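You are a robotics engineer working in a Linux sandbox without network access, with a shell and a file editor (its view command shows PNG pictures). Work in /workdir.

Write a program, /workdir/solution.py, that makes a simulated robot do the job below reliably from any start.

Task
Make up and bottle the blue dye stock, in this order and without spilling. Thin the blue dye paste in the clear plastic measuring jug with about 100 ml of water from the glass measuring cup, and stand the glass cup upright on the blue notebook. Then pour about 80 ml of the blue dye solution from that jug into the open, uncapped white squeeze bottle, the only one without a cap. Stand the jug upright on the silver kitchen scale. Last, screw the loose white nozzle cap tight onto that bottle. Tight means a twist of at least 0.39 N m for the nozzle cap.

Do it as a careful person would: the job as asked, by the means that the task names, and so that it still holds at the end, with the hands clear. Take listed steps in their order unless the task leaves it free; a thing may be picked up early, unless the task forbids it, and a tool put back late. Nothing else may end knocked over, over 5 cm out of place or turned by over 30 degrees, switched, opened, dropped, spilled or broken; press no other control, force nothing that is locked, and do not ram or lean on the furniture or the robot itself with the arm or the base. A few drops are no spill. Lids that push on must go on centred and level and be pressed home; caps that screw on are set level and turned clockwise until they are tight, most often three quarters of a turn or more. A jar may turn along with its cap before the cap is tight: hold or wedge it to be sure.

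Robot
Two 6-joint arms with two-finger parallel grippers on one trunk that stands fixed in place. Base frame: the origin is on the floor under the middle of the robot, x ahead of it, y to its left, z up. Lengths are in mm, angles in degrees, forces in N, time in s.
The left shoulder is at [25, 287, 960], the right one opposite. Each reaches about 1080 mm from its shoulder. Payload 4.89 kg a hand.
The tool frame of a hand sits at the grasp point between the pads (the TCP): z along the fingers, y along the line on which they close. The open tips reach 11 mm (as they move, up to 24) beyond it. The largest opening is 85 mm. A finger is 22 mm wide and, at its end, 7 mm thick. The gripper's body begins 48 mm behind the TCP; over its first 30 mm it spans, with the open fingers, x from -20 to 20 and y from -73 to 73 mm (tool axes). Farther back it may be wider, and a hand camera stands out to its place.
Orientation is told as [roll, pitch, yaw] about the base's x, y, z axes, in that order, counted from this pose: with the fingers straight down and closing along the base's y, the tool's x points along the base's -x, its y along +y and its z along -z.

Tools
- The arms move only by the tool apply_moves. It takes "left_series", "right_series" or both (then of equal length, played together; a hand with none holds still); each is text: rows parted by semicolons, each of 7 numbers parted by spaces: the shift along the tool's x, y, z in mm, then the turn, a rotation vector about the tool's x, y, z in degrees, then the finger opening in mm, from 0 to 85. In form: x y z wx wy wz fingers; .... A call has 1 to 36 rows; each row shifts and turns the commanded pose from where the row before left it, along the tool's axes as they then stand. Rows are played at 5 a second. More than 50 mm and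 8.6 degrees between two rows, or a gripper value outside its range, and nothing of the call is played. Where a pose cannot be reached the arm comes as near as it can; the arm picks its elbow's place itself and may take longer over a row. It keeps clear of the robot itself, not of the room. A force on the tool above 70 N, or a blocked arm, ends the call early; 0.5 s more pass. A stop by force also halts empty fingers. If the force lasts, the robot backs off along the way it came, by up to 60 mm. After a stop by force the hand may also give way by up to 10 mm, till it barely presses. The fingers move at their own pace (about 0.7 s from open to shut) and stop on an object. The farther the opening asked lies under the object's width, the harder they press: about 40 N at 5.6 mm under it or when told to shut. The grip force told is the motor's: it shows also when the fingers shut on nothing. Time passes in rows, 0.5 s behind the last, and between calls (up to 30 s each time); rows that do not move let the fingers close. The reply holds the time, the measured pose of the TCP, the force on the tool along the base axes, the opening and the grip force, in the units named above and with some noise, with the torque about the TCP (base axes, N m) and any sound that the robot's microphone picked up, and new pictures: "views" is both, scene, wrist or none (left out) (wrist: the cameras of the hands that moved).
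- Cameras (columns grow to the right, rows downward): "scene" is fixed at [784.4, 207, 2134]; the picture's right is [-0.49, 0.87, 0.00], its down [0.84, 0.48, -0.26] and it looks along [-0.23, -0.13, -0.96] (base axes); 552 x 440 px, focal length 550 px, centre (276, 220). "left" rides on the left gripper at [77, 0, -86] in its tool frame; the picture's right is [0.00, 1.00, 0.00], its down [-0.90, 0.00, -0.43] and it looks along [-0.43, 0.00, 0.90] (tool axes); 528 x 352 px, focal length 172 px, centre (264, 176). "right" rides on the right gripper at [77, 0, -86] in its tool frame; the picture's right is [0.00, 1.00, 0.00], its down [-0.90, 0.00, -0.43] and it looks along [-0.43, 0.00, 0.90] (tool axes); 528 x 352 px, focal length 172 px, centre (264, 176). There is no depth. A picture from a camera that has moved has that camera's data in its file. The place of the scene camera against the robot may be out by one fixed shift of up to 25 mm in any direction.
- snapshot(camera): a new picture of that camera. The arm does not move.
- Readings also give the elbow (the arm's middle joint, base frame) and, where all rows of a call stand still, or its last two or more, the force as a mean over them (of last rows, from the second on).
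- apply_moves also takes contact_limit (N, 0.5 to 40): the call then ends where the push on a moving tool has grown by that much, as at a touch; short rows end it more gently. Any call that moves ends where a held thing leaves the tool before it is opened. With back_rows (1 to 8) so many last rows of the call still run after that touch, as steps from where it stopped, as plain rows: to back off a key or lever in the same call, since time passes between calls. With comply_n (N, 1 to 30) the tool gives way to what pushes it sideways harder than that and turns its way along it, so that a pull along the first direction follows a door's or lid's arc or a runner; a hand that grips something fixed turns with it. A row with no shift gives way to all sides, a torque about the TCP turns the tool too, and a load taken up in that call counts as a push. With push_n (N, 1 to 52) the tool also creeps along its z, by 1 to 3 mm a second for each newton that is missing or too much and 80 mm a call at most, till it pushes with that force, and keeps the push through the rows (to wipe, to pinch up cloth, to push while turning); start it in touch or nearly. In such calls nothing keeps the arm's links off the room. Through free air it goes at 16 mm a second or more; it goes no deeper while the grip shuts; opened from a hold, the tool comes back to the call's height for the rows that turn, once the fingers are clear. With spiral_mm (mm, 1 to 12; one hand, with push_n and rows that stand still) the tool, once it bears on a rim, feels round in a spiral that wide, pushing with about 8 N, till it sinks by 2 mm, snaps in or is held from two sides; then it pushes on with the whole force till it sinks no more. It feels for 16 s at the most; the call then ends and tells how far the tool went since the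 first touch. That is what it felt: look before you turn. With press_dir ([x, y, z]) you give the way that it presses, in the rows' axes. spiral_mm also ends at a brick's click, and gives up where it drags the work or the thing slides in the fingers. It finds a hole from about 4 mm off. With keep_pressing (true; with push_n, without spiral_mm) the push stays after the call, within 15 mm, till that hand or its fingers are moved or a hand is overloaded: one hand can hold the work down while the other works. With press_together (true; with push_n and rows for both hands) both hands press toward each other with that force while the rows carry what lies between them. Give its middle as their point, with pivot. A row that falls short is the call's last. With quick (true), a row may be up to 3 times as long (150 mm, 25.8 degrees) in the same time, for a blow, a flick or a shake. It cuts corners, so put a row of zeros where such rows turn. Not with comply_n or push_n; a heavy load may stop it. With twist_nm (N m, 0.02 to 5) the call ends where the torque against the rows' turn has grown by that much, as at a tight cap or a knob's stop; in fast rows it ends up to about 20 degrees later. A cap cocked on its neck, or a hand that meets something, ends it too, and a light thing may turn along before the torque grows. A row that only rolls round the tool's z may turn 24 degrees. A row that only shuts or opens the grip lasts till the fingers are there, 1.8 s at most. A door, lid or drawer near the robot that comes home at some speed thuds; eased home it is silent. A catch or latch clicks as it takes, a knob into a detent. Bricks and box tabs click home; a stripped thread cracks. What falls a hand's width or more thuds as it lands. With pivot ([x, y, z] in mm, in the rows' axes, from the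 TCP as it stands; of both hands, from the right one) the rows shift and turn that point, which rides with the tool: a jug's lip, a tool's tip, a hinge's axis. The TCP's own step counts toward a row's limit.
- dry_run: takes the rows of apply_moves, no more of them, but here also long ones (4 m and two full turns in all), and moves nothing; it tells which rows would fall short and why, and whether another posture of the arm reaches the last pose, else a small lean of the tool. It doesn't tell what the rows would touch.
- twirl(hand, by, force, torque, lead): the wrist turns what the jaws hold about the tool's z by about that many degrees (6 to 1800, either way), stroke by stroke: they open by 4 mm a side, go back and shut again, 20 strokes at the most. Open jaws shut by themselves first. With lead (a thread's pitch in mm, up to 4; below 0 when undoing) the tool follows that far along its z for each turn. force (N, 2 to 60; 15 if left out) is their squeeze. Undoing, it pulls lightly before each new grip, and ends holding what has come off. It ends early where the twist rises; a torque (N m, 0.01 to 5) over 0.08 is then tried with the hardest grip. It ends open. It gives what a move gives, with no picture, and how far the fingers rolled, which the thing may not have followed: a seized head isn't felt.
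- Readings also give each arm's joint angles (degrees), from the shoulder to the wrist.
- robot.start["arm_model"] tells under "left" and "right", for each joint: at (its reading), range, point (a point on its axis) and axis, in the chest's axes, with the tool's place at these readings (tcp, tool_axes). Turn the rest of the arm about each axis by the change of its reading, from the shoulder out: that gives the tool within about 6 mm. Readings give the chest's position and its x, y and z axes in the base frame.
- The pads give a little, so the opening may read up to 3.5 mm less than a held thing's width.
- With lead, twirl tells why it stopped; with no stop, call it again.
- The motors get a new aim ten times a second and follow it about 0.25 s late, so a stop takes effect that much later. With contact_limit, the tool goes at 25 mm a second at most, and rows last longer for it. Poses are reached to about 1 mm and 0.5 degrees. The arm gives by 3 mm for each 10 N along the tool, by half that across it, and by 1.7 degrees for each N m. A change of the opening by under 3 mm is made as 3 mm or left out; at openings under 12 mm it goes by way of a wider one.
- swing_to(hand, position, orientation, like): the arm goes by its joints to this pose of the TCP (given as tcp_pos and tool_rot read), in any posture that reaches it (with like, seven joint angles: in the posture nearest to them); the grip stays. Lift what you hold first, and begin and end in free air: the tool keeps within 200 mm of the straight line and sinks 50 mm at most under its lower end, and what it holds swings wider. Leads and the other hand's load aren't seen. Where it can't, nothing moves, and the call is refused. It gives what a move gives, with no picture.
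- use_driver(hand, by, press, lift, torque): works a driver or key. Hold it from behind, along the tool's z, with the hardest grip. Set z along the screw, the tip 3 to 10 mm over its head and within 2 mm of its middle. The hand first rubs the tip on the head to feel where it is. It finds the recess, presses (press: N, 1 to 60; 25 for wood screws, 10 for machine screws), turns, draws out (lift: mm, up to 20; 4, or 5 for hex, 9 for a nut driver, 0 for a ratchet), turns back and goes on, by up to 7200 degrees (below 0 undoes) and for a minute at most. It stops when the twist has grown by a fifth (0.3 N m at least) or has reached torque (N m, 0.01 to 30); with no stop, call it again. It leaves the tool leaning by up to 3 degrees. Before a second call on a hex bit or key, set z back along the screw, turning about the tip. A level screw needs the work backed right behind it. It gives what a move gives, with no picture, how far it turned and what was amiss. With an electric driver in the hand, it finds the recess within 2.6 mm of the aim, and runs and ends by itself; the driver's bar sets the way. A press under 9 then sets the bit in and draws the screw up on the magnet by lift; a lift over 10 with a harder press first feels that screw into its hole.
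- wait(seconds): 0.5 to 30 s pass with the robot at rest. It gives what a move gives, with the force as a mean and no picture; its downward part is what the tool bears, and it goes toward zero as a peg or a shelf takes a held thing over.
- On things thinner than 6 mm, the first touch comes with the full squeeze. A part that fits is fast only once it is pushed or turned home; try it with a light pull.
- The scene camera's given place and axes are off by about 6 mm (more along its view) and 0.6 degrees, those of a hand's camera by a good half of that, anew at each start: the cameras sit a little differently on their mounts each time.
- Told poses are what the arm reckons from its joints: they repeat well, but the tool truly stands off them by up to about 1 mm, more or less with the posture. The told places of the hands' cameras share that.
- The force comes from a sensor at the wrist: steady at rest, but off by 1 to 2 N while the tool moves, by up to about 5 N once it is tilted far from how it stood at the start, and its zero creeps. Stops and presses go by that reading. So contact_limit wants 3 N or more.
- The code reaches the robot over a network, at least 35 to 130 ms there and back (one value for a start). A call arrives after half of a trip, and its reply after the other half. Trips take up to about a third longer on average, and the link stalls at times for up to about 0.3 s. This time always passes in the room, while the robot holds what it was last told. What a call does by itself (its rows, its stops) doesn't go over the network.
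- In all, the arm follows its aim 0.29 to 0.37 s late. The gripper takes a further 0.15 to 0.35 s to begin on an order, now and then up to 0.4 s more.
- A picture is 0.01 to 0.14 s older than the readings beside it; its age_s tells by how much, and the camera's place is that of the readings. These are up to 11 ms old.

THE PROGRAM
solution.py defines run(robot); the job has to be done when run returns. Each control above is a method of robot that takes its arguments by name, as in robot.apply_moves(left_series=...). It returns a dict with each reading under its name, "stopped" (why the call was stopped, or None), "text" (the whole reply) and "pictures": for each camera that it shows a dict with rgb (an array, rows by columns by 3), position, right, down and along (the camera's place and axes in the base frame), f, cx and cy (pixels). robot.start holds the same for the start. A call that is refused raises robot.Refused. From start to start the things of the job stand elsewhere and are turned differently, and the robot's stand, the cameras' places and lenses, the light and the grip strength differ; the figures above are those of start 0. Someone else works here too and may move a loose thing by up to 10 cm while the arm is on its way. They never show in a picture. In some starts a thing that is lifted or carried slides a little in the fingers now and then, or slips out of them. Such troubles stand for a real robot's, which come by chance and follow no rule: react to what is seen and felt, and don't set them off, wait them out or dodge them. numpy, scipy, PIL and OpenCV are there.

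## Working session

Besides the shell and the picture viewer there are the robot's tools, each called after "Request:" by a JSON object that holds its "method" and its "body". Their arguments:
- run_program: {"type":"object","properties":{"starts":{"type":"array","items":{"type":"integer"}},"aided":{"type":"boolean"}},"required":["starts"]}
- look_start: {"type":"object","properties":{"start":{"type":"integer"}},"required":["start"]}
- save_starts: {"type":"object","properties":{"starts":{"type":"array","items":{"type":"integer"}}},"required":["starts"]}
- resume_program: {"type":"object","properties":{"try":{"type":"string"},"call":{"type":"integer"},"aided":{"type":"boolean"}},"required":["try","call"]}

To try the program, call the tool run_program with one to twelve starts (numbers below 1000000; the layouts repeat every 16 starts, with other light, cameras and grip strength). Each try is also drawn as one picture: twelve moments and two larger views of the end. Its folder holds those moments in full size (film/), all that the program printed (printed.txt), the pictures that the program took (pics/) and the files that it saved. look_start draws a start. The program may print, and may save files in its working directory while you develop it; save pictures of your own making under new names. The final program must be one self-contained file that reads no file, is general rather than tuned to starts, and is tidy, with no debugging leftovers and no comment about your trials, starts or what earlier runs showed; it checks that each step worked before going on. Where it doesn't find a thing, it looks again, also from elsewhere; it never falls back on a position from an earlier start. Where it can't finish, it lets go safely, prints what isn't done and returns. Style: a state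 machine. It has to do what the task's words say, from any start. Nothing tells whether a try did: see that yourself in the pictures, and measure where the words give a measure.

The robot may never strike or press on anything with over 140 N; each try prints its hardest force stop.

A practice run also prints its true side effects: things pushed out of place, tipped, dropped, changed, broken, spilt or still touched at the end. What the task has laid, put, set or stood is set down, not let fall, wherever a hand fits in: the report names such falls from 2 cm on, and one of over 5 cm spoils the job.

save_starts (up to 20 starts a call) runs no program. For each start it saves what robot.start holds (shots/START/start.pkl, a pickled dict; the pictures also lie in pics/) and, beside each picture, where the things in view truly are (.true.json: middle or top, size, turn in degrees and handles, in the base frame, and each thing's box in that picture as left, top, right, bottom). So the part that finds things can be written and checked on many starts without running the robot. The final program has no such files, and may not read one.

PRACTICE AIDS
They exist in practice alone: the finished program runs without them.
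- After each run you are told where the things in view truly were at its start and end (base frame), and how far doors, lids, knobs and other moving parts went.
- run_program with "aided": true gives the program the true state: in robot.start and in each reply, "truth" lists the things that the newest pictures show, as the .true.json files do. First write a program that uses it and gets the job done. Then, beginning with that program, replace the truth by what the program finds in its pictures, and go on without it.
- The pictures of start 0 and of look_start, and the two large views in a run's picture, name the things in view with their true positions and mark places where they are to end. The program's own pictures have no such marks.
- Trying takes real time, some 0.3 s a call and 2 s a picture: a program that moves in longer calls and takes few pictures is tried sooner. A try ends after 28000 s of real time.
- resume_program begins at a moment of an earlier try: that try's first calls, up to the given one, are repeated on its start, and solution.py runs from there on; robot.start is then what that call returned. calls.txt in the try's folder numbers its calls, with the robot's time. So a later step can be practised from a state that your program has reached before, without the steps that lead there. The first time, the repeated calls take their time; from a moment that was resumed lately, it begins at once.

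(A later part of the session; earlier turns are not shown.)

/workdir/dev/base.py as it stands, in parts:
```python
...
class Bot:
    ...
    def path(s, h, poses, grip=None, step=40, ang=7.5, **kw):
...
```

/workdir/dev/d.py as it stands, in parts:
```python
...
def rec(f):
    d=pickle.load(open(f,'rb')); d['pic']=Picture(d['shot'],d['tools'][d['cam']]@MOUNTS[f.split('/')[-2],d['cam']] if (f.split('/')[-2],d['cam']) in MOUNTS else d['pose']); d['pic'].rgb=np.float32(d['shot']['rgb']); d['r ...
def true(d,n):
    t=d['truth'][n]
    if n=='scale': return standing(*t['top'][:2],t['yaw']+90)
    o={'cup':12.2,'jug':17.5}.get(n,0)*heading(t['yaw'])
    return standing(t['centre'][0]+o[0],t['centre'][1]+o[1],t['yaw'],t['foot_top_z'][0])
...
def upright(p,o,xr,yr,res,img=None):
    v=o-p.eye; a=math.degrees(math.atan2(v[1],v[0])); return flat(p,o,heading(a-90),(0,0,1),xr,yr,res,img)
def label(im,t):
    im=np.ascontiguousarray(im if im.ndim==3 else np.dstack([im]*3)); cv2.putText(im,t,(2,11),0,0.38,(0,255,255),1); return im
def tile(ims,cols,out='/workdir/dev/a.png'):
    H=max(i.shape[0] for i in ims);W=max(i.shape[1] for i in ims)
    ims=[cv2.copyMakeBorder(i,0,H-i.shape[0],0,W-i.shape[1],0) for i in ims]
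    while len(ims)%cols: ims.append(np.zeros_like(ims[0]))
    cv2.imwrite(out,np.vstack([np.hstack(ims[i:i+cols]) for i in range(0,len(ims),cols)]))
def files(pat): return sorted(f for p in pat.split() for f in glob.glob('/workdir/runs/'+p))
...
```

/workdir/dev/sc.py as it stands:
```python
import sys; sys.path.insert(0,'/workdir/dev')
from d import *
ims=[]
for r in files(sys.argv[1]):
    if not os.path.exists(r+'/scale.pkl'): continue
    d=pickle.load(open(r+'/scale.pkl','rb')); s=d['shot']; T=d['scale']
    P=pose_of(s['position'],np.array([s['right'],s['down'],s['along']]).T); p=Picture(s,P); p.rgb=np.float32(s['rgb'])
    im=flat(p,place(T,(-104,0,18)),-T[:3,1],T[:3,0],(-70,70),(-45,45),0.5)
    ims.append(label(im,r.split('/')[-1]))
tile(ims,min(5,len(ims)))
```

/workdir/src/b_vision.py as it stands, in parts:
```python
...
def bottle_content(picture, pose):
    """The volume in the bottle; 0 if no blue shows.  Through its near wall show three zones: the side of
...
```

Request:
{"method": "run_program", "body": {"starts": [96,98,99,100,102,103,105,108,109,111], "aided": true}}

```text
start 96: the program ran to its end; ended at 510 s after 231 calls; force stops 0; side effects: none; picture: runs/028_start96/film.png
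truly, at the start (base frame, mm): glass measuring cup middle [675.0, 285.0, 943.0], turned -177.0 degrees; plastic measuring jug middle [565.0, -61.0, 956.0], turned -149.0 degrees; notebook middle [606.0, 467.0, 906.0], turned 51.0 degrees; squeeze bottle middle [718.0, 93.0, 981.0], turned -86.0 degrees; kitchen scale pan top [648.0, -360.0, 918.0], turned -90.0 degrees
truly, at the end (base frame, mm): glass measuring cup middle [612.0, 455.0, 956.0], turned 92.0 degrees; plastic measuring jug middle [661.0, -366.0, 974.0], turned 150.0 degrees; notebook middle [606.0, 467.0, 906.0], turned 51.0 degrees; squeeze bottle middle [718.0, 93.0, 981.0], turned -86.0 degrees; kitchen scale pan top [648.0, -360.0, 918.0], turned -90.0 degrees; kitchen scale tare button middle [544.0, -415.0, 919.0], slid to -0.0 (shut 0.0, open 2.0); kitchen scale middle [630.0, -360.0, 909.0], turned -90.0 degrees; blue-handled spoon middle [562.0, 155.0, 906.0], turned 73.0 degrees
truly, parts that move: upper box flap turns from -30 (shut) to 168 (open) degrees: 0 at the start, 0 to 0 on the way, 0 at the end; near side box flap turns from -178 (shut) to 20 (open) degrees: 0 at the start, 0 to 0 on the way, 0 at the end; kitchen scale tare button slides from 0 (shut) to 2 (open) mm: -0 at the start, -0 to -0 on the way, -0 at the end; dial turns from 0 (shut) to 355 (open) degrees: 0 at the start, 0 to 0 on the way, 0 at the end; spoon ring turns from -40 (shut) to 40 (open) degrees: -0 at the start, -0.1 to -0 on the way, -0.1 at the end; eighth-teaspoon measure turns from -70 (shut) to 70 (open) degrees: -0 at the start, -0 to -0 on the way, -0 at the end; propping box flap turns from -200 (shut) to 0 (open) degrees: 0 at the start, 0 to 0 on the way, 0 at the end; far side box flap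 turns from -20 (shut) to 185 (open) degrees: -0 at the start, -0 to -0 on the way, -0 at the end
fetch: the cup slipped out of the left hand
done

start 98: the program ran to its end; ended at 491 s after 227 calls; force stops 0; side effects: none; picture: runs/028_start98/film.png
truly, at the start (base frame, mm): glass measuring cup middle [661.0, 261.0, 943.0], turned 89.0 degrees; plastic measuring jug middle [565.0, -111.0, 956.0], turned -149.0 degrees; notebook middle [630.0, 430.0, 906.0], turned -90.0 degrees; squeeze bottle middle [740.0, 165.0, 981.0], turned -88.0 degrees; kitchen scale pan top [648.0, -410.0, 918.0], turned -90.0 degrees; blue-handled spoon middle [562.0, 105.0, 906.0], turned 73.0 degrees; ringed tablespoon measure middle [598.0, -56.0, 905.0], turned 166.0 degrees
truly, at the end (base frame, mm): glass measuring cup middle [634.0, 417.0, 956.0], turned 106.0 degrees; plastic measuring jug middle [651.0, -424.0, 974.0], turned 104.0 degrees; notebook middle [630.0, 430.0, 906.0], turned -90.0 degrees; squeeze bottle middle [740.0, 163.0, 981.0], turned -95.0 degrees; kitchen scale pan top [648.0, -410.0, 918.0], turned -90.0 degrees; kitchen scale tare button middle [544.0, -465.0, 919.0], slid to -0.0 (shut 0.0, open 2.0); kitchen scale middle [630.0, -410.0, 909.0], turned -90.0 degrees
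truly, parts that move: upper box flap turns from -30 (shut) to 168 (open) degrees: 0 at the start, 0 to 0 on the way, 0 at the end; far side box flap turns from -20 (shut) to 185 (open) degrees: -0 at the start, -0 to -0 on the way, -0 at the end; near side box flap turns from -178 (shut) to 20 (open) degrees: 0 at the start, 0 to 0 on the way, 0 at the end; kitchen scale tare button slides from 0 (shut) to 2 (open) mm: -0 at the start, -0 to -0 on the way, -0 at the end; spoon ring turns from -40 (shut) to 40 (open) degrees: -0 at the start, -0.1 to -0 on the way, -0.1 at the end; eighth-teaspoon measure turns from -70 (shut) to 70 (open) degrees: -0 at the start, -0 to -0 on the way, -0 at the end; propping box flap turns from -200 (shut) to 0 (open) degrees: 0 at the start, 0 to 0 on the way, 0 at the end; dial turns from 0 (shut) to 355 (open) degrees: 0 at the start, 0 to 0 on the way, 0 at the end
done

start 99: the program ran to its end; ended at 518 s after 249 calls; force stops 0; side effects: none; picture: runs/028_start99/film.png
truly, at the start (base frame, mm): glass measuring cup middle [781.0, 150.0, 943.0], turned 99.0 degrees; plastic measuring jug middle [665.0, -161.0, 956.0], turned -149.0 degrees; notebook middle [696.0, 361.0, 906.0], turned 1.0 degrees; squeeze bottle middle [668.0, 205.0, 981.0], turned -137.0 degrees; kitchen scale pan top [748.0, -460.0, 918.0], turned -90.0 degrees
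truly, at the end (base frame, mm): glass measuring cup middle [691.0, 367.0, 956.0], turned -31.0 degrees; plastic measuring jug middle [757.0, -474.0, 974.0], turned 105.0 degrees; notebook middle [696.0, 361.0, 906.0], turned 0.0 degrees; squeeze bottle middle [669.0, 205.0, 981.0], turned -136.0 degrees; kitchen scale pan top [748.0, -460.0, 918.0], turned -90.0 degrees; nozzle cap middle [669.0, 205.0, 1068.0], turned 46.0 degrees; kitchen scale tare button middle [644.0, -515.0, 919.0], slid to -0.0 (shut 0.0, open 2.0)
truly, parts that move: upper box flap turns from -30 (shut) to 168 (open) degrees: 0 at the start, 0 to 0 on the way, 0 at the end; far side box flap turns from -20 (shut) to 185 (open) degrees: -0 at the start, -0 to -0 on the way, -0 at the end; kitchen scale tare button slides from 0 (shut) to 2 (open) mm: -0 at the start, -0 to -0 on the way, -0 at the end; eighth-teaspoon measure turns from -70 (shut) to 70 (open) degrees: -0 at the start, -0 to -0 on the way, -0 at the end; near side box flap turns from -178 (shut) to 20 (open) degrees: 0 at the start, 0 to 0 on the way, 0 at the end; spoon ring turns from -40 (shut) to 40 (open) degrees: -0 at the start, -0.1 to -0 on the way, -0.1 at the end; propping box flap turns from -200 (shut) to 0 (open) degrees: 0 at the start, 0 to 0 on the way, 0 at the end; dial turns from 0 (shut) to 355 (open) degrees: 0 at the start, 0 to 0 on the way, 0 at the end
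done

start 100: the program ran to its end; ended at 521 s after 243 calls; force stops 0; side effects: none; picture: runs/028_start100/film.png
truly, at the start (base frame, mm): glass measuring cup middle [698.0, 277.0, 943.0], turned 104.0 degrees; plastic measuring jug middle [615.0, -111.0, 956.0], turned -149.0 degrees; notebook middle [680.0, 430.0, 906.0], turned -90.0 degrees; squeeze bottle middle [749.0, 115.0, 981.0], turned -25.0 degrees; kitchen scale pan top [698.0, -410.0, 918.0], turned -90.0 degrees
truly, at the end (base frame, mm): glass measuring cup middle [678.0, 415.0, 956.0], turned 75.0 degrees; plastic measuring jug middle [696.0, -426.0, 974.0], turned 105.0 degrees; notebook middle [680.0, 430.0, 906.0], turned -90.0 degrees; squeeze bottle middle [749.0, 114.0, 981.0], turned -25.0 degrees; kitchen scale pan top [698.0, -410.0, 918.0], turned -90.0 degrees; kitchen scale tare button middle [594.0, -465.0, 919.0], slid to -0.0 (shut 0.0, open 2.0); kitchen scale middle [680.0, -410.0, 909.0], turned -90.0 degrees
truly, parts that move: upper box flap turns from -30 (shut) to 168 (open) degrees: 0 at the start, 0 to 0 on the way, 0 at the end; kitchen scale tare button slides from 0 (shut) to 2 (open) mm: -0 at the start, -0 to -0 on the way, -0 at the end; eighth-teaspoon measure turns from -70 (shut) to 70 (open) degrees: -0 at the start, -0 to -0 on the way, -0 at the end; spoon ring turns from -40 (shut) to 40 (open) degrees: -0 at the start, -0.1 to -0 on the way, -0.1 at the end; near side box flap turns from -178 (shut) to 20 (open) degrees: 0 at the start, 0 to 0 on the way, 0 at the end; propping box flap turns from -200 (shut) to 0 (open) degrees: 0 at the start, 0 to 0 on the way, 0 at the end; far side box flap turns from -20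 (shut) to 185 (open) degrees: -0 at the start, -0 to -0 on the way, -0 at the end; dial turns from 0 (shut) to 355 (open) degrees: 0 at the start, 0 to 0 on the way, 0 at the end
done

start 102: the program ran to its end; ended at 521 s after 234 calls; force stops 0; side effects: none; picture: runs/028_start102/film.png
truly, at the start (base frame, mm): glass measuring cup middle [781.0, 231.0, 943.0], turned -11.0 degrees; plastic measuring jug middle [665.0, -61.0, 956.0], turned -149.0 degrees; notebook middle [726.0, 422.0, 906.0], turned 60.0 degrees; squeeze bottle middle [790.0, 142.0, 981.0], turned 85.0 degrees; kitchen scale pan top [748.0, -360.0, 918.0], turned -90.0 degrees
truly, at the end (base frame, mm): glass measuring cup middle [733.0, 419.0, 956.0], turned 133.0 degrees; plastic measuring jug middle [755.0, -376.0, 974.0], turned 118.0 degrees; notebook middle [726.0, 422.0, 906.0], turned 60.0 degrees; squeeze bottle middle [791.0, 141.0, 981.0], turned 84.0 degrees; kitchen scale pan top [748.0, -360.0, 918.0], turned -90.0 degrees; kitchen scale tare button middle [644.0, -415.0, 919.0], slid to -0.0 (shut 0.0, open 2.0)
truly, parts that move: upper box flap turns from -30 (shut) to 168 (open) degrees: 0 at the start, 0 to 0 on the way, 0 at the end; near side box flap turns from -178 (shut) to 20 (open) degrees: 0 at the start, 0 to 0 on the way, 0 at the end; eighth-teaspoon measure turns from -70 (shut) to 70 (open) degrees: -0 at the start, -0 to -0 on the way, -0 at the end; kitchen scale tare button slides from 0 (shut) to 2 (open) mm: -0 at the start, -0 to -0 on the way, -0 at the end; spoon ring turns from -40 (shut) to 40 (open) degrees: -0 at the start, -0.1 to -0 on the way, -0.1 at the end; propping box flap turns from -200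 (shut) to 0 (open) degrees: 0 at the start, 0 to 0 on the way, 0 at the end; dial turns from 0 (shut) to 355 (open) degrees: 0 at the start, 0 to 0 on the way, 0 at the end
done

start 103: the program ran to its end; ended at 502 s after 232 calls; force stops 0; side effects: none; picture: runs/028_start103/film.png
truly, at the start (base frame, mm): glass measuring cup middle [741.0, 159.0, 943.0], turned -112.0 degrees; plastic measuring jug middle [615.0, -161.0, 956.0], turned -149.0 degrees; notebook middle [680.0, 380.0, 906.0], turned -90.0 degrees; squeeze bottle middle [721.0, 25.0, 981.0], turned 7.0 degrees; kitchen scale pan top [698.0, -460.0, 918.0], turned -90.0 degrees
truly, at the end (base frame, mm): glass measuring cup middle [675.0, 365.0, 956.0], turned 74.0 degrees; plastic measuring jug middle [713.0, -459.0, 974.0], turned 179.0 degrees; notebook middle [680.0, 380.0, 906.0], turned -90.0 degrees; squeeze bottle middle [721.0, 25.0, 981.0], turned 8.0 degrees; kitchen scale pan top [698.0, -460.0, 918.0], turned -90.0 degrees; kitchen scale tare button middle [594.0, -515.0, 919.0], slid to -0.0 (shut 0.0, open 2.0); kitchen scale middle [680.0, -460.0, 909.0], turned -90.0 degrees
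truly, parts that move: upper box flap turns from -30 (shut) to 168 (open) degrees: 0 at the start, 0 to 0 on the way, 0 at the end; far side box flap turns from -20 (shut) to 185 (open) degrees: -0 at the start, -0 to -0 on the way, -0 at the end; near side box flap turns from -178 (shut) to 20 (open) degrees: 0 at the start, 0 to 0 on the way, 0 at the end; kitchen scale tare button slides from 0 (shut) to 2 (open) mm: -0 at the start, -0 to -0 on the way, -0 at the end; eighth-teaspoon measure turns from -70 (shut) to 70 (open) degrees: -0 at the start, -0 to -0 on the way, -0 at the end; spoon ring turns from -40 (shut) to 40 (open) degrees: -0 at the start, -0.1 to -0 on the way, -0.1 at the end; propping box flap turns from -200 (shut) to 0 (open) degrees: 0 at the start, 0 to 0 on the way, 0 at the end; dial turns from 0 (shut) to 355 (open) degrees: 0 at the start, 0 to 0 on the way, 0 at the end
pour: the jug is not where it was seen
done

start 105: the program ran to its end; ended at 490 s after 232 calls; force stops 0; side effects: none; picture: runs/028_start105/film.png
truly, at the start (base frame, mm): glass measuring cup middle [744.0, 262.0, 943.0], turned -50.0 degrees; plastic measuring jug middle [615.0, -111.0, 956.0], turned -149.0 degrees; notebook middle [621.0, 465.0, 906.0], turned 173.0 degrees; squeeze bottle middle [742.0, 96.0, 981.0], turned -158.0 degrees; kitchen scale pan top [698.0, -410.0, 918.0], turned -90.0 degrees
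truly, at the end (base frame, mm): glass measuring cup middle [616.0, 454.0, 956.0], turned 75.0 degrees; plastic measuring jug middle [715.0, -418.0, 974.0], turned 151.0 degrees; notebook middle [621.0, 465.0, 906.0], turned 173.0 degrees; squeeze bottle middle [742.0, 96.0, 981.0], turned -157.0 degrees; kitchen scale pan top [698.0, -410.0, 918.0], turned -90.0 degrees; kitchen scale tare button middle [594.0, -465.0, 919.0], slid to -0.0 (shut 0.0, open 2.0); kitchen scale middle [680.0, -410.0, 909.0], turned -90.0 degrees
truly, parts that move: upper box flap turns from -30 (shut) to 168 (open) degrees: 0 at the start, 0 to 0 on the way, 0 at the end; kitchen scale tare button slides from 0 (shut) to 2 (open) mm: -0 at the start, -0 to -0 on the way, -0 at the end; eighth-teaspoon measure turns from -70 (shut) to 70 (open) degrees: -0 at the start, -0 to -0 on the way, -0 at the end; spoon ring turns from -40 (shut) to 40 (open) degrees: -0 at the start, -0.1 to -0 on the way, -0.1 at the end; near side box flap turns from -178 (shut) to 20 (open) degrees: 0 at the start, 0 to 0 on the way, 0 at the end; propping box flap turns from -200 (shut) to 0 (open) degrees: 0 at the start, 0 to 0 on the way, 0 at the end; far side box flap turns from -20 (shut) to 185 (open) degrees: -0 at the start, -0 to -0 on the way, -0 at the end; dial turns from 0 (shut) to 355 (open) degrees: 0 at the start, 0 to 0 on the way, 0 at the end
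done

start 108: the program ran to its end; ended at 519 s after 233 calls; force stops 0; side effects: none; picture: runs/028_start108/film.png
truly, at the start (base frame, mm): glass measuring cup middle [680.0, 304.0, 943.0], turned 172.0 degrees; plastic measuring jug middle [565.0, -61.0, 956.0], turned -149.0 degrees; notebook middle [630.0, 480.0, 906.0], turned -90.0 degrees; squeeze bottle middle [799.0, 54.0, 981.0], turned 24.0 degrees; kitchen scale pan top [648.0, -360.0, 918.0], turned -90.0 degrees; blue-handled spoon middle [562.0, 155.0, 906.0], turned 73.0 degrees
truly, at the end (base frame, mm): glass measuring cup middle [618.0, 474.0, 956.0], turned -1.0 degrees; plastic measuring jug middle [653.0, -374.0, 974.0], turned 104.0 degrees; notebook middle [630.0, 480.0, 906.0], turned -90.0 degrees; squeeze bottle middle [796.0, 53.0, 981.0], turned 15.0 degrees; kitchen scale pan top [648.0, -360.0, 918.0], turned -90.0 degrees; kitchen scale tare button middle [544.0, -415.0, 919.0], slid to -0.0 (shut 0.0, open 2.0); kitchen scale middle [630.0, -360.0, 909.0], turned -90.0 degrees; blue-handled spoon middle [562.0, 155.0, 906.0], turned 73.0 degrees
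truly, parts that move: upper box flap turns from -30 (shut) to 168 (open) degrees: 0 at the start, 0 to 0 on the way, 0 at the end; near side box flap turns from -178 (shut) to 20 (open) degrees: 0 at the start, 0 to 0 on the way, 0 at the end; kitchen scale tare button slides from 0 (shut) to 2 (open) mm: -0 at the start, -0 to -0 on the way, -0 at the end; dial turns from 0 (shut) to 355 (open) degrees: 0 at the start, 0 to 0 on the way, 0 at the end; spoon ring turns from -40 (shut) to 40 (open) degrees: -0 at the start, -0.1 to -0 on the way, -0.1 at the end; eighth-teaspoon measure turns from -70 (shut) to 70 (open) degrees: -0 at the start, -0 to -0 on the way, -0 at the end; propping box flap turns from -200 (shut) to 0 (open) degrees: 0 at the start, 0 to 0 on the way, 0 at the end
done

start 109: the program ran to its end; ended at 495 s after 230 calls; force stops 0; side effects: none; picture: runs/028_start109/film.png
truly, at the start (base frame, mm): glass measuring cup middle [746.0, 286.0, 943.0], turned -2.0 degrees; plastic measuring jug middle [615.0, -111.0, 956.0], turned -149.0 degrees; notebook middle [703.0, 460.0, 906.0], turned -168.0 degrees; squeeze bottle middle [769.0, 96.0, 981.0], turned -114.0 degrees; kitchen scale pan top [698.0, -410.0, 918.0], turned -90.0 degrees; ringed tablespoon measure middle [648.0, -56.0, 905.0], turned 166.0 degrees
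truly, at the end (base frame, mm): glass measuring cup middle [691.0, 448.0, 956.0], turned 43.0 degrees; plastic measuring jug middle [707.0, -425.0, 974.0], turned 119.0 degrees; notebook middle [703.0, 460.0, 906.0], turned -168.0 degrees; squeeze bottle middle [769.0, 96.0, 981.0], turned -114.0 degrees; kitchen scale pan top [698.0, -410.0, 918.0], turned -90.0 degrees; kitchen scale tare button middle [594.0, -465.0, 919.0], slid to -0.0 (shut 0.0, open 2.0); kitchen scale middle [680.0, -410.0, 909.0], turned -90.0 degrees
truly, parts that move: upper box flap turns from -30 (shut) to 168 (open) degrees: 0 at the start, 0 to 0 on the way, 0 at the end; kitchen scale tare button slides from 0 (shut) to 2 (open) mm: -0 at the start, -0 to -0 on the way, -0 at the end; eighth-teaspoon measure turns from -70 (shut) to 70 (open) degrees: -0 at the start, -0 to -0 on the way, -0 at the end; spoon ring turns from -40 (shut) to 40 (open) degrees: -0 at the start, -0.1 to -0 on the way, -0.1 at the end; near side box flap turns from -178 (shut) to 20 (open) degrees: 0 at the start, 0 to 0 on the way, 0 at the end; far side box flap turns from -20 (shut) to 185 (open) degrees: -0 at the start, -0 to -0 on the way, -0 at the end; dial turns from 0 (shut) to 355 (open) degrees: 0 at the start, 0 to 0 on the way, 0 at the end; top tool chest drawer slides from 0 (shut) to 475 (open) mm: 0 at the start, 0 to 0 on the way, 0 at the end
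done

start 111: the program ran to its end; ended at 478 s after 226 calls; force stops 0; side effects: none; picture: runs/028_start111/film.png
truly, at the start (base frame, mm): glass measuring cup middle [726.0, 159.0, 943.0], turned 96.0 degrees; plastic measuring jug middle [615.0, -111.0, 956.0], turned -149.0 degrees; notebook middle [680.0, 430.0, 906.0], turned -90.0 degrees; squeeze bottle middle [759.0, 16.0, 981.0], turned -13.0 degrees; kitchen scale pan top [698.0, -410.0, 918.0], turned -90.0 degrees
truly, at the end (base frame, mm): glass measuring cup middle [682.0, 419.0, 956.0], turned 74.0 degrees; plastic measuring jug middle [713.0, -419.0, 974.0], turned 150.0 degrees; notebook middle [680.0, 430.0, 906.0], turned -90.0 degrees; squeeze bottle middle [759.0, 16.0, 981.0], turned -13.0 degrees; kitchen scale pan top [698.0, -410.0, 918.0], turned -90.0 degrees; kitchen scale tare button middle [594.0, -465.0, 919.0], slid to -0.0 (shut 0.0, open 2.0); kitchen scale middle [680.0, -410.0, 909.0], turned -90.0 degrees
truly, parts that move: near side box flap turns from -178 (shut) to 20 (open) degrees: 0 at the start, 0 to 0 on the way, 0 at the end; upper box flap turns from -30 (shut) to 168 (open) degrees: 0 at the start, 0 to 0 on the way, 0 at the end; kitchen scale tare button slides from 0 (shut) to 2 (open) mm: -0 at the start, -0 to -0 on the way, -0 at the end; eighth-teaspoon measure turns from -70 (shut) to 70 (open) degrees: -0 at the start, -0 to -0 on the way, -0 at the end; spoon ring turns from -40 (shut) to 40 (open) degrees: -0 at the start, -0.1 to -0 on the way, -0.1 at the end; propping box flap turns from -200 (shut) to 0 (open) degrees: 0 at the start, 0 to 0 on the way, 0 at the end; far side box flap turns from -20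 (shut) to 185 (open) degrees: -0 at the start, -0 to -0 on the way, -0 at the end; dial turns from 0 (shut) to 355 (open) degrees: 0 at the start, 0 to 0 on the way, 0 at the end
done
```

```bash
cd /workdir; export OMP_NUM_THREADS=1; python3 dev/lg.py '028*' | grep -v -E "gauge [0-9]+ cap 0\.[5-9]|gauge [0-9]+ (cup|jug) 0\.[4-9]. \[ ?-?[01]\.[0-9]* +-?[01]\.[0-9]* +-?[01]\.[0-9]* +-?[01]\.[0-9]* +-?[01]" | cut -c1-135; python3 dev/sc.py '028*'
```

```text
##### 028_start100
 see 8 fetch/take/confirm cup 0.43 0.27 err [-0.8 1.9 -2.4]
 gauge 9 cup 0.48 [ 3.1 0. -1.7 -0.1 0.2 -0.6]
 HELD call 28 cup err [-2.3 -0.4 1.8 -0.2] tilt 0.2 z 965.3 w 78.0
 base 32.2
 gauge 14 cup 0.48 [ 1.2 -0.5 -2.3 -0.5 -0.4 -0.1]
     30.0:0
 gauge 17 cup 0.37 [ 0. -0. 0. -0. -0. -0.]
     38.0:0
 gauge 19 cup 0.36 [ 0. -0. 0. -0. -0. -0.]
     44.0:12(12)
 gauge 21 cup 0.35 [ 0. -0. 0. -0. -0. -0.]
     49.2:31(32)
     53.7:-32(55) 53.7:52(54)
 gauge 26 cup 0.39 [-0. 0. -0. 0. -0. 0.]
     58.0:72(74)
 gauge 28 cup 0.39 [-0. 0. -0. 0. -0. 0.]
     61.8:81(88)
 gauge 30 cup 0.38 [-0. 0. -0. 0. -0. 0.]
     63.7:88(90)
 gauge 32 cup 0.37 [-0. 0. -0. 0. -0. 0.]
     65.3:94(96)
 gauge 34 cup 0.39 [-0. 0. -0. 0. -0. 0.]
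     66.1:94(96)
 HELD call 77 cup err [-1.6 0.4 4. -0.8] tilt 65.8 z 1047.2 w 78.0
 gauge 36 cup 0.38 [-0. 0. -0. 0. -0. 0.]
     66.9:100(99)
 gauge 38 cup 0.41 [ 0.7 -0.8 1.2 0.2 2.8 0. ]
 HELD call 86 cup err [-2.7 -0.9 3. 1.8] tilt 19.2 z 1012.7 w 78.0
 HELD call 95 cup err [-1.6 -0.3 0.8 0.9] tilt 0.1 z 925.2 w 78.0
 see 43 stand/inspect cup 0.50 0.50 err [-4.2 6.7 29.9]
 see 45 fetch/take/confirm jug 0.67 0.12 err [-1.8 0.8 5.3]
 HELD call 115 jug err [-1.4 0.4 -2.9 2.7] tilt 0.3 z 965.8 w 6.8
 gauge 46 jug 0.80 [ 2. -0.1 -2.2 -0.1 0.1 0.7]
 HELD call 117 jug err [-1.1 0.9 0.7 2.1] tilt 0.9 z 962.1 w 6.8
 base 0.0
     56.0:0 59.1:17(16) 61.2:36(36) 63.5:59(58) 65.3:67(71) 66.1:73(75) 66.6:76(77) 67.0:79(80)
 see 70 stand/scout/confirm scale 0.31 0.25 err [-2.3 4.7 1.2]
 call 215 seat_cap (left hand):  [] [] [ 747.4 114.2 1084.6] [748.2 114.1 970.3]
  twirl 140.0 2  twirl 140.0 2  twirl 140.0 2 call 236 tighten_cap/twist_cap the twist at the wrist rose to the torque asked for [] [] 
  twirl 22.0 2PRINT done
end cpu 44.8 calls 243 pics 83
##### 028_start102
 see 6 survey cup 0.41 0.28 0.26 0.24 err [-0.6 0.5 -0.1]
 gauge 9 cup 0.54 [-2.3 0.3 -0.4 -0.4 -1.5 -0.7]
 HELD call 26 cup err [ 1.9 -0.9 0.2 -1.8] tilt 1.8 z 966.5 w 80.0
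 see 11 pour/confirm jug 0.48 0.41 err [0.1 0.2 1.3]
 base 32.2
     30.0:1(0) 38.0:2(0) 44.0:3(4) 49.2:21(21) 53.7:45(44) 58.0:68(67) 62.7:83(86) 65.0:102(99)
 HELD call 79 cup err [ 2.4 -1.6 0. 1.8] tilt 0.2 z 1051.9 w 79.6
 see 36 stand/inspect cup 0.54 0.49 err [ -1. 2.4 -30.7]
 HELD call 105 jug err [-2. 5.5 -2. 1.8] tilt 0.2 z 967.0 w 6.8
 gauge 39 jug 0.78 [ 3.6 -0. 1.5 -0.3 -0.2 1. ]
 HELD call 107 jug err [-1.6 1.7 0.6 1.1] tilt 0.9 z 963.2 w 6.8
 base 0.0
     56.0:0 59.1:0 61.2:17 63.6:32(35) 66.2:52(54) 68.6:75(73) 69.3:76(77)
 see 61 stand/scout/confirm scale 0.37 0.28 err [ 0.4 2.8 -0.3]
 gauge 62 jug 0.38 [0. 0. 0. 0. 0. 0.]
 see 68 seat_cap/inspect bottle 0.68 0.13 err [-2.6 0.2 -0. ]
 HELD call 198 cap err [ 0.3 -0.6 1.6 -1.9] tilt 9.9 z 1080.7 w 38.0
 HELD call 200 cap err [-0.1 -0.5 1.8 1.8] tilt 0.2 z 1107.2 w 38.0
 call 207 seat_cap (left hand):  [] [] [ 788.1 138.5 1080.7] [789. 140. 969.8]
  twirl 140.0 2  twirl 140.0 2  twirl 140.0 2 call 227 tighten_cap/twist_cap the twist at the wrist rose to the torque asked for [] [] 
  twirl 18.0 2PRINT done
end cpu 50.6 calls 234 pics 74
##### 028_start103
 see 11 pour/confirm jug NONE 0.40 0.38 err
PRINT pour: the jug is not where it was seen
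 see 13 pour/confirm jug 0.44 0.36 err [-2.6 1.2 4.1]
 base 26.1
     30.0:-1(0) 38.0:-1(0)
     44.0:-3(0)
 HELD call 60 cup err [ 0.9 0.7 0.8 -2.2] tilt 49.2 z 1033.9 w 77.9
     49.2:18(18) 53.7:38(40) 58.0:58(60)
     61.7:81(78)
 HELD call 76 cup err [-0.4 2.1 0.9 -0.1] tilt 65.1 z 1046.1 w 77.9
     65.2:93 66.4:98(98)
 see 40 stand/inspect cup 0.45 0.43 err [-1.7 2.9 79.8]
 HELD call 113 jug err [-0.1 1.3 2.2 -0.7] tilt 0.7 z 964.7 w 22.5
 base 0.0
     56.0:0 59.2:0 61.4:19(19) 63.7:40(40) 66.3:62(62) 68.0:72(74) 68.6:77(78)
 see 65 stand/scout/confirm scale 0.39 0.20 err [-2.3 1. 1.1]
 call 205 seat_cap (left hand):  [] [] [ 719.2 24.6 1081.3] [719.2 27. 970.4]
  twirl 140.0 2  twirl 140.0 2  twirl 140.0 2 call 225 tighten_cap/twist_cap the twist at the wrist rose to the torque asked for [] [] 
  twirl 19.0 2PRINT done
end cpu 53.2 calls 232 pics 78
##### 028_start105
 base 23.7
     30.0:0
     38.0:0 44.0:2(2) 49.2:28(27) 53.7:45(48) 58.0:65(67) 62.7:82(85) 65.2:90(93) 66.4:93(95) 67.2:95(97)
 see 40 stand/inspect cup 0.55 0.53 err [-3.2 2.4 12.5]
 base 0.0
     56.0:0 59.3:0 61.4:21(21) 63.8:41(41) 66.4:60(61) 68.1:74(74)
 HELD call 146 jug err [0.3 1.2 2.3 0.4] tilt 68.6 z 1089.8 w 22.4
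     68.7:77(78)
 see 65 stand/scout/confirm scale 0.40 0.11 err [ 1.8 -0.1 -0.5]
 call 204 seat_cap (left hand):  [] [] [ 742.4 95.7 1080. ] [741.9 96.1 969.3]
  twirl 140.0 2  twirl 140.0 2  twirl 140.0 2 call 225 tighten_cap/twist_cap the twist at the wrist rose to the torque asked for [] [] 
  twirl 18.0 2PRINT done
end cpu 45.0 calls 232 pics 78
##### 028_start108
 see 6 survey notebook 0.95 0.50 0.47 0.32 err [ 0.4 -8.9 179.7]
 see 11 pour/confirm jug 0.72 0.19 err [-0.2 -2.1 -5.3]
 see 12 pour/confirm jug 0.73 0.16 err [ 0.4 -3. -5.7]
 base 29.8
 HELD call 34 cup err [-1.9 0.3 2.4 1.2] tilt 21.8 z 1036.6 w 78.0
     30.0:0 38.0:-1(0) 44.0:15(15) 49.2:43(42) 53.7:-29(64) 53.7:67(65)
 gauge 26 cup 0.47 [-3. 0.4 1.5 0.8 -2.3 1.1]
 HELD call 59 cup err [ 1.8 -1.2 0.7 -0.3] tilt 58.3 z 1040.2 w 78.0
     58.0:77(82)
 gauge 28 cup 0.39 [ 0. -0. 0. 0. 0. -0.]
     60.6:86(89)
 HELD call 67 cup err [ 3.5 -1.7 -0.4 -3.2] tilt 62.2 z 1043.4 w 78.0
     62.4:89(93) 63.5:91(94) 64.4:92(94) 65.3:97(98)
 gauge 38 cup 0.45 [ 2.1 -0.1 -0.8 0.7 1.7 -0.2]
 HELD call 84 cup err [ 2. -0.4 0.6 -1.1] tilt 20.1 z 1012.5 w 78.0
 HELD call 92 cup err [ 0.4 -0.3 0.4 1.7] tilt 0.3 z 924.7 w 78.0
 HELD call 112 jug err [-1.3 3.5 -2.2 1.6] tilt 0.4 z 967.1 w 6.8
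 gauge 46 jug 0.78 [ 3.3 -0.4 0.3 -0.1 0.1 1. ]
 HELD call 114 jug err [-0.6 1. 2. 0.8] tilt 1.2 z 962.7 w 6.8
 base 0.0
     56.0:0 59.2:9(8)
 gauge 56 jug 0.55 [ 0.2 -0.5 2.5 0.9 0.9 -0.6]
     61.3:27(29)
 HELD call 138 jug err [ 1.4 -1. 1.5 0.8] tilt 63.2 z 1079.7 w 6.8
     63.7:45(48)
 HELD call 142 jug err [ 1.4 -1. -0.4 -1.5] tilt 66.5 z 1085.0 w 6.0
     66.3:57(66) 66.3:57(58)
 gauge 63 jug 0.60 [ 2.3 -1.2 -1. -0.5 -2.2 -0.8]
     68.1:72(71) 69.0:80(79)
 HELD call 156 jug err [ 1.7 -4.1 -8.8 -0.3] tilt 48.3 z 1081.8 w 6.0
 gauge 67 jug 0.54 [ 3.4 -0.1 -8.5 -0.1 8.3 -0.4]
 HELD call 157 jug err [ 2. -1.9 -0.3 -0.5] tilt 48.5 z 1076.8 w 6.0
 see 69 stand/scout/confirm scale 0.38 0.20 err [-3. -0.5 1. ]
 HELD call 162 jug err [ 2.6 -1.8 -2.2 3.9] tilt 0.1 z 948.2 w 6.0
 gauge 70 jug 0.45 [ 0.5 0.7 -1.4 -0. 5.3 -0.8]
 HELD call 164 jug err [ 1.3 -3.1 -0.8 0.8] tilt 0.2 z 929.8 w 6.0
 call 205 seat_cap (left hand):  [] [] [ 793.8 53.1 1081.1] [799.3 55. 969.8]
  twirl 140.0 2  twirl 140.0 2  twirl 140.0 2 call 225 tighten_cap/twist_cap the twist at the wrist rose to the torque asked for [] [] 
  twirl 21.0 2PRINT done
end cpu 48.9 calls 233 pics 82
##### 028_start109
 see 6 survey cap 0.33 0.27 0.26 0.26 err [ 5.3 -1.1 0. ] stale
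 HELD call 26 cup err [-1.4 0.6 2. -2.2] tilt 2.2 z 965.5 w 78.8
 HELD call 32 cup err [-1.9 -0. 2.2 2.3] tilt 18.7 z 1059.7 w 78.8
 base 28.5
     30.0:-1(0)
 gauge 17 cup 0.39 [-0. 0. 0. -0. 0. -0.]
     38.0:-1(0) 44.0:12
     49.2:41(38) 53.7:63(62) 58.0:77(80) 61.0:86(90) 62.5:90(93) 63.5:93(95) 64.3:94(97)
 HELD call 110 jug err [-0.5 2.9 -3. 2.7] tilt 0.3 z 965.9 w 6.9
 gauge 43 jug 0.79 [ 3.2 -0. -0.8 -0.2 -0. 1.1]
 HELD call 112 jug err [-0.1 1.3 1.3 1.9] tilt 1.1 z 961.4 w 6.9
 see 46 pour/confirm bottle 0.55 0.51 err [-1.3 -4.4 0. ]
 base 0.0
     56.0:0 59.3:18(17) 61.4:36(37) 63.8:53(55) 65.8:68(70) 66.7:78(78)
 see 63 stand/scout/confirm scale 0.39 0.22 err [ 2.2 -0.2 -0.3]
 gauge 64 jug 0.49 [-0.2 -0.3 -2.8 0.7 -1.7 0.8]
 HELD call 159 jug err [0.2 4.3 2.9 1.8] tilt 0.2 z 931.0 w 6.9
 gauge 65 jug 0.43 [-0.8 -0.3 2.9 -0.7 2.1 -0.7]
 HELD call 193 cap err [ 1.3 0.1 -2.4 -0.8] tilt 0.8 z 1084.4 w 37.9
 call 202 seat_cap (left hand):  [] [] [ 769.2 99.4 1085.6] [769.7 95.5 970.3]
 call 204 seat_cap/play (left hand): it sank and bears again, or is held from two sides; the commanded pose is now th [] [] [ 767.4 97.
  twirl 140.0 2  twirl 140.0 2  twirl 140.0 2 call 223 tighten_cap/twist_cap the twist at the wrist rose to the torque asked for [] [] 
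  twirl 18.0 2PRINT done
end cpu 44.2 calls 230 pics 76
##### 028_start111
 HELD call 29 cup err [-2. -0.5 1.4 -0.3] tilt 0.3 z 966.6 w 78.4
 see 11 pour/confirm jug 0.63 0.41 err [ 2.9 -4.3 -4.8]
 see 12 pour/confirm jug 0.64 0.50 err [ 2.7 -3.8 -5. ]
 base 24.9
     30.0:2(0) 38.0:2(0) 44.0:8(8)
     49.2:39(37) 53.7:57(57) 58.0:70(75) 61.7:86(87) 63.6:94(95) 64.5:98(98)
 gauge 33 cup 0.51 [-2.6 -0.2 0.5 0.3 -1.4 0.2]
 HELD call 77 cup err [ 0.7 -1.8 1.2 -1.7] tilt 23.7 z 1016.9 w 78.4
 HELD call 82 cup err [ 1.1 -1. 0.6 2.5] tilt 0.5 z 1004.5 w 78.4
 see 38 stand/inspect cup 0.57 0.49 err [-2.2 3.4 35.2]
 base 0.0
 HELD call 117 jug err [-0.9 -1.4 2. -0.9] tilt 47.9 z 1048.4 w 22.4
     56.0:0 59.2:0 61.3:21(21) 63.7:40(41) 66.3:59(61) 68.1:74(74) 68.7:78(78)
 HELD call 152 jug err [ 2.5 -1.8 -2.3 -0.1] tilt 0.1 z 1008.3 w 22.4
 see 63 stand/scout/confirm scale 0.44 0.19 err [-1.2 2.6 0.9]
 HELD call 155 jug err [-1.1 -1.9 -4.8 2.9] tilt 0.1 z 947.9 w 22.4
 gauge 64 jug 0.67 [-1.2 -0.1 -3.7 -0.1 3.3 -0.6]
 HELD call 157 jug err [ 0.2 -0.8 1.3 -0.4] tilt 0.4 z 930.7 w 22.4
 HELD call 182 cap err [ 0.2 1.8 2.7 -2.2] tilt 9.2 z 1175.3 w 37.2
 HELD call 191 cap err [0.8 0.6 1.7 1.7] tilt 0.3 z 1108.3 w 37.2
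 HELD call 195 cap err [ 0.3 -0.9 4.9 0.8] tilt 0.2 z 1067.1 w 37.2
 call 198 seat_cap (left hand):  [] [] [ 757.1 18.5 1074.2] [759.1 14.2 969.3]
 HELD call 199 cap err [-0.1 -2. 1.3 -0.5] tilt 0.5 z 1054.7 w 37.2
  twirl 140.0 2  twirl 140.0 2  twirl 140.0 2 call 219 tighten_cap/twist_cap the twist at the wrist rose to the torque asked for [] [] 
  twirl 17.0 2PRINT done
end cpu 44.6 calls 226 pics 76
##### 028_start96
 call 22 fetch/take (left hand): the held thing left the tool; the commanded pose is now the measured one [] [] [ 661.6 285.4 1021.7] [
PRINT fetch: the cup slipped out of the left hand
 MOVED call 27 fetch/inspect/spot/view cup [675. 285. 943. 0.] -> [666. 297. 943. 0.] -178.0
 gauge 11 cup 0.44 [ 2. -0.1 -0.9 0.7 0.4 -1. ]
 HELD call 36 cup err [-2.3 -0.2 1.5 -0.8] tilt 0.8 z 965.6 w 77.9
 base 20.1
     30.0:-1(0) 38.0:-7(0) 38.0:-2(0)
 HELD call 59 cup err [-2.6 -0.6 2.8 1.4] tilt 43.6 z 1030.6 w 77.9
     44.0:14 49.2:45(43) 53.7:64(64)
 gauge 28 cup 0.36 [-0. -0. 0. 0. -0. 0.]
     58.0:85(86)
 HELD call 75 cup err [-0.6 -0. 1.2 -0.1] tilt 60.1 z 1041.8 w 77.9
     60.1:89(93)
 gauge 32 cup 0.36 [ 0. -0. 0. 0. 0. -0.]
     61.1:100(99)
 see 39 stand/inspect cup 0.55 0.52 err [ -1.1 2.2 -37.6]
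 HELD call 118 jug err [-0.5 -0.8 -3. 2.9] tilt 45.1 z 1063.9 w 22.5
 base 0.0
 gauge 47 jug 0.80 [ 0.4 0.1 -1.6 -0.1 2.1 -0.1]
 HELD call 122 jug err [ 0.4 -0.6 0.6 0.8] tilt 48.2 z 1048.5 w 22.5
     56.0:0 59.1:0 61.3:23(22) 63.6:42(43) 66.2:59(61) 67.9:76(75) 68.4:78
 HELD call 153 jug err [ 2.9 -0.2 -0.7 0.7] tilt 48.3 z 1081.3 w 22.5
 see 64 stand/scout/confirm scale 0.35 0.15 err [0.1 3. 0.9]
 call 205 seat_cap (left hand):  [] [] [ 717.7 92.8 1080. ] [718.7 93.1 969.9]
  twirl 140.0 2  twirl 140.0 2  twirl 140.0 2 call 224 tighten_cap/twist_cap the twist at the wrist rose to the torque asked for [] [] 
  twirl 17.0 2PRINT done
end cpu 49.0 calls 231 pics 77
##### 028_start98
 base 27.3
 gauge 14 cup 0.39 [0. 0. 0. 0. 0. 0.]
     29.4:1(0) 37.4:2(0) 43.4:11(11) 48.7:44(42)
     53.3:66(66) 57.6:81(84) 59.9:93(94) 60.9:96(97) 61.5:100
 see 38 stand/inspect cup 0.48 0.46 err [ -0.4 2.1 -19.1]
 HELD call 106 jug err [-1.5 0.4 -1.9 1.5] tilt 0.5 z 965.8 w 6.8
 HELD call 110 jug err [-0.8 0.8 0.4 0.8] tilt 1.2 z 963.3 w 6.8
 base 0.0
     56.0:0 59.0:9(8) 61.2:22(24)
 HELD call 132 jug err [ 0.6 3.2 1.4 -0.2] tilt 63.2 z 1079.1 w 6.8
     63.5:31(34) 66.1:52(53) 68.6:72(72) 69.4:78(78)
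 HELD call 152 jug err [ 0.8 2.8 -0.6 1.9] tilt 0.1 z 1066.6 w 6.4
 see 63 stand/scout/confirm scale 0.39 0.19 err [-1.9 4.6 1.4]
 gauge 64 jug 0.50 [ 3.6 -0.7 1.8 -1.4 -0.5 -1. ]
 HELD call 157 jug err [ 1.1 -2.2 -1.1 0.7] tilt 0.3 z 930.2 w 6.0
 call 200 seat_cap (left hand):  [] [] [ 742.9 164.8 1084.8] [739.4 163.2 969.8]
  twirl 140.0 2  twirl 140.0 2  twirl 140.0 2 call 220 tighten_cap/twist_cap the twist at the wrist rose to the torque asked for [] [] 
  twirl 18.0 2PRINT done
end cpu 45.5 calls 227 pics 76
##### 028_start99
 gauge 9 cup 0.36 [ 0. 0. 0. -0. 0. 0.]
 base 23.7
     30.0:2(0) 38.0:2(0) 44.0:17(16) 49.2:39(39) 53.7:-23(62) 53.7:65(63)
 gauge 26 cup 0.39 [ 0. 0. 0. -0. 0. 0.]
     58.0:83(84) 60.4:91(94) 61.4:93(95) 62.1:97(97)
 gauge 34 cup 0.38 [ 0. 0. 0. -0. 0. 0.]
 HELD call 88 cup err [ 1.5 0.4 -1.8 0.8] tilt 0.2 z 924.9 w 78.4
 HELD call 108 jug err [-1.5 -0.4 -1.9 1.7] tilt 0.3 z 966.8 w 6.8
 see 44 pour/confirm bottle 0.44 0.38 err [ 0.7 -4.3 0. ]
 HELD call 116 jug err [-0.2 -0.4 0.5 0.8] tilt 45.2 z 1062.7 w 6.8
 base 56.2
     56.0:57(0) 56.0:57(57) 57.4:56(57) 58.8:63(65) 59.8:19(18) 62.0:34(36) 64.4:60(58) 66.2:65(69) 67.2:70(72) 67.9:76(77) 68.3:54(80)
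 see 72 stand/scout/confirm scale 0.39 0.27 err [ 0.9 -0.9 -1.6]
 call 221 seat_cap (left hand):  [] [] [ 673.7 203.8 1087.2] [669. 203.9 970.1]
 call 223 seat_cap/play (left hand): it sank and bears again, or is held from two sides; the commanded pose is now th [] [] [ 674.7 204
  twirl 140.0 2  twirl 140.0 2  twirl 140.0 2 call 242 tighten_cap/twist_cap the twist at the wrist rose to the torque asked for [] [] 
  twirl 18.0 2PRINT done
end cpu 43.6 calls 249 pics 85
```

View /workdir/dev/a.png

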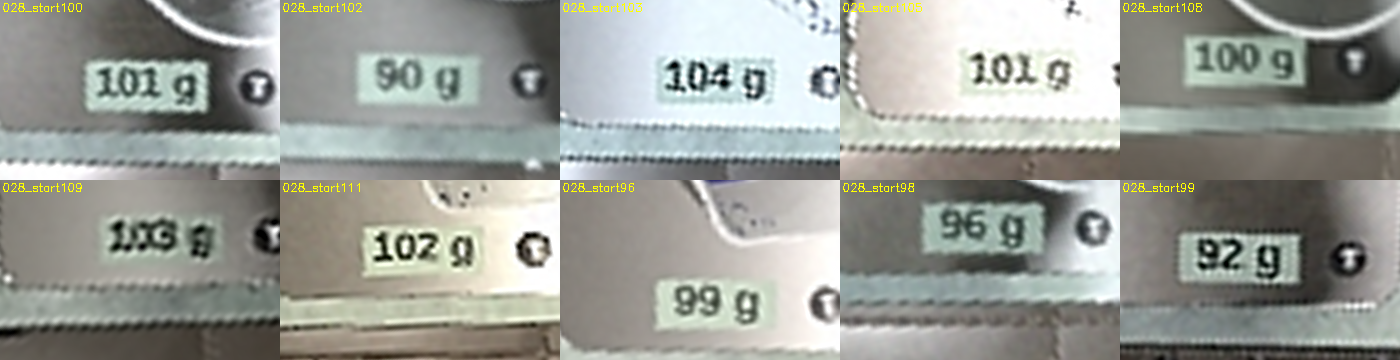

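```bash
cd /workdir; ls runs/028_start99 | grep -E "^0(4[4-9]|5|6)" | tr '\n' ' '; python3 - <<'E'
import sys; sys.path.insert(0,'dev')
from d import *
ims=[]
F=[f for f in files('028_start99/0[456]*left_pour.pkl')]
F=[f for f in F if int(f.split('/')[-1][:3])>44]
for f in F:
    d=rec(f); T=true(d,'bottle'); v=bottle_content(d['pic'],T)
    ims.append(label(upright(d['pic'],T[:3,3],(-45,45),(-20,190),0.6),d['tag'][-3:]+' %.0f'%v))
tile(ims,6,'/tmp/t.png'); a=cv2.imread('/tmp/t.png'); b=cv2.resize(np.uint8(rec(F[0])['pic'].rgb[:,:,::-1]),None,fx=1.3,fy=1.3)
H=max(a.shape[0],b.shape[0]); pad=lambda i: cv2.copyMakeBorder(i,0,H-i.shape[0],0,0,0)
cv2.imwrite('dev/a.png',np.hstack([pad(a),pad(b)]))
E
```

```text
044_left_pour-confirm-spot-view.pkl 045_left_pour-confirm-spot-view.pkl 046_left_pour.pkl 047_right_pour-regauge.pkl 048_right_pour-regauge.pkl 049_left_pour.pkl 050_left_pour.pkl 051_right_pour-regauge.pkl 052_left_pour.pkl 053_right_pour-regauge.pkl 054_left_pour.pkl 055_right_pour-regauge.pkl 056_left_pour.pkl 057_right_pour-regauge.pkl 058_left_pour.pkl 059_right_pour-regauge.pkl 060_left_pour.pkl 061_right_pour-regauge.pkl 062_left_pour.pkl 063_right_pour-regauge.pkl 064_left_pour.pkl 065_right_pour-regauge.pkl 066_left_pour.pkl 067_right_pour-regauge.pkl 068_left_pour.pkl 069_left_pour.pkl 
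```

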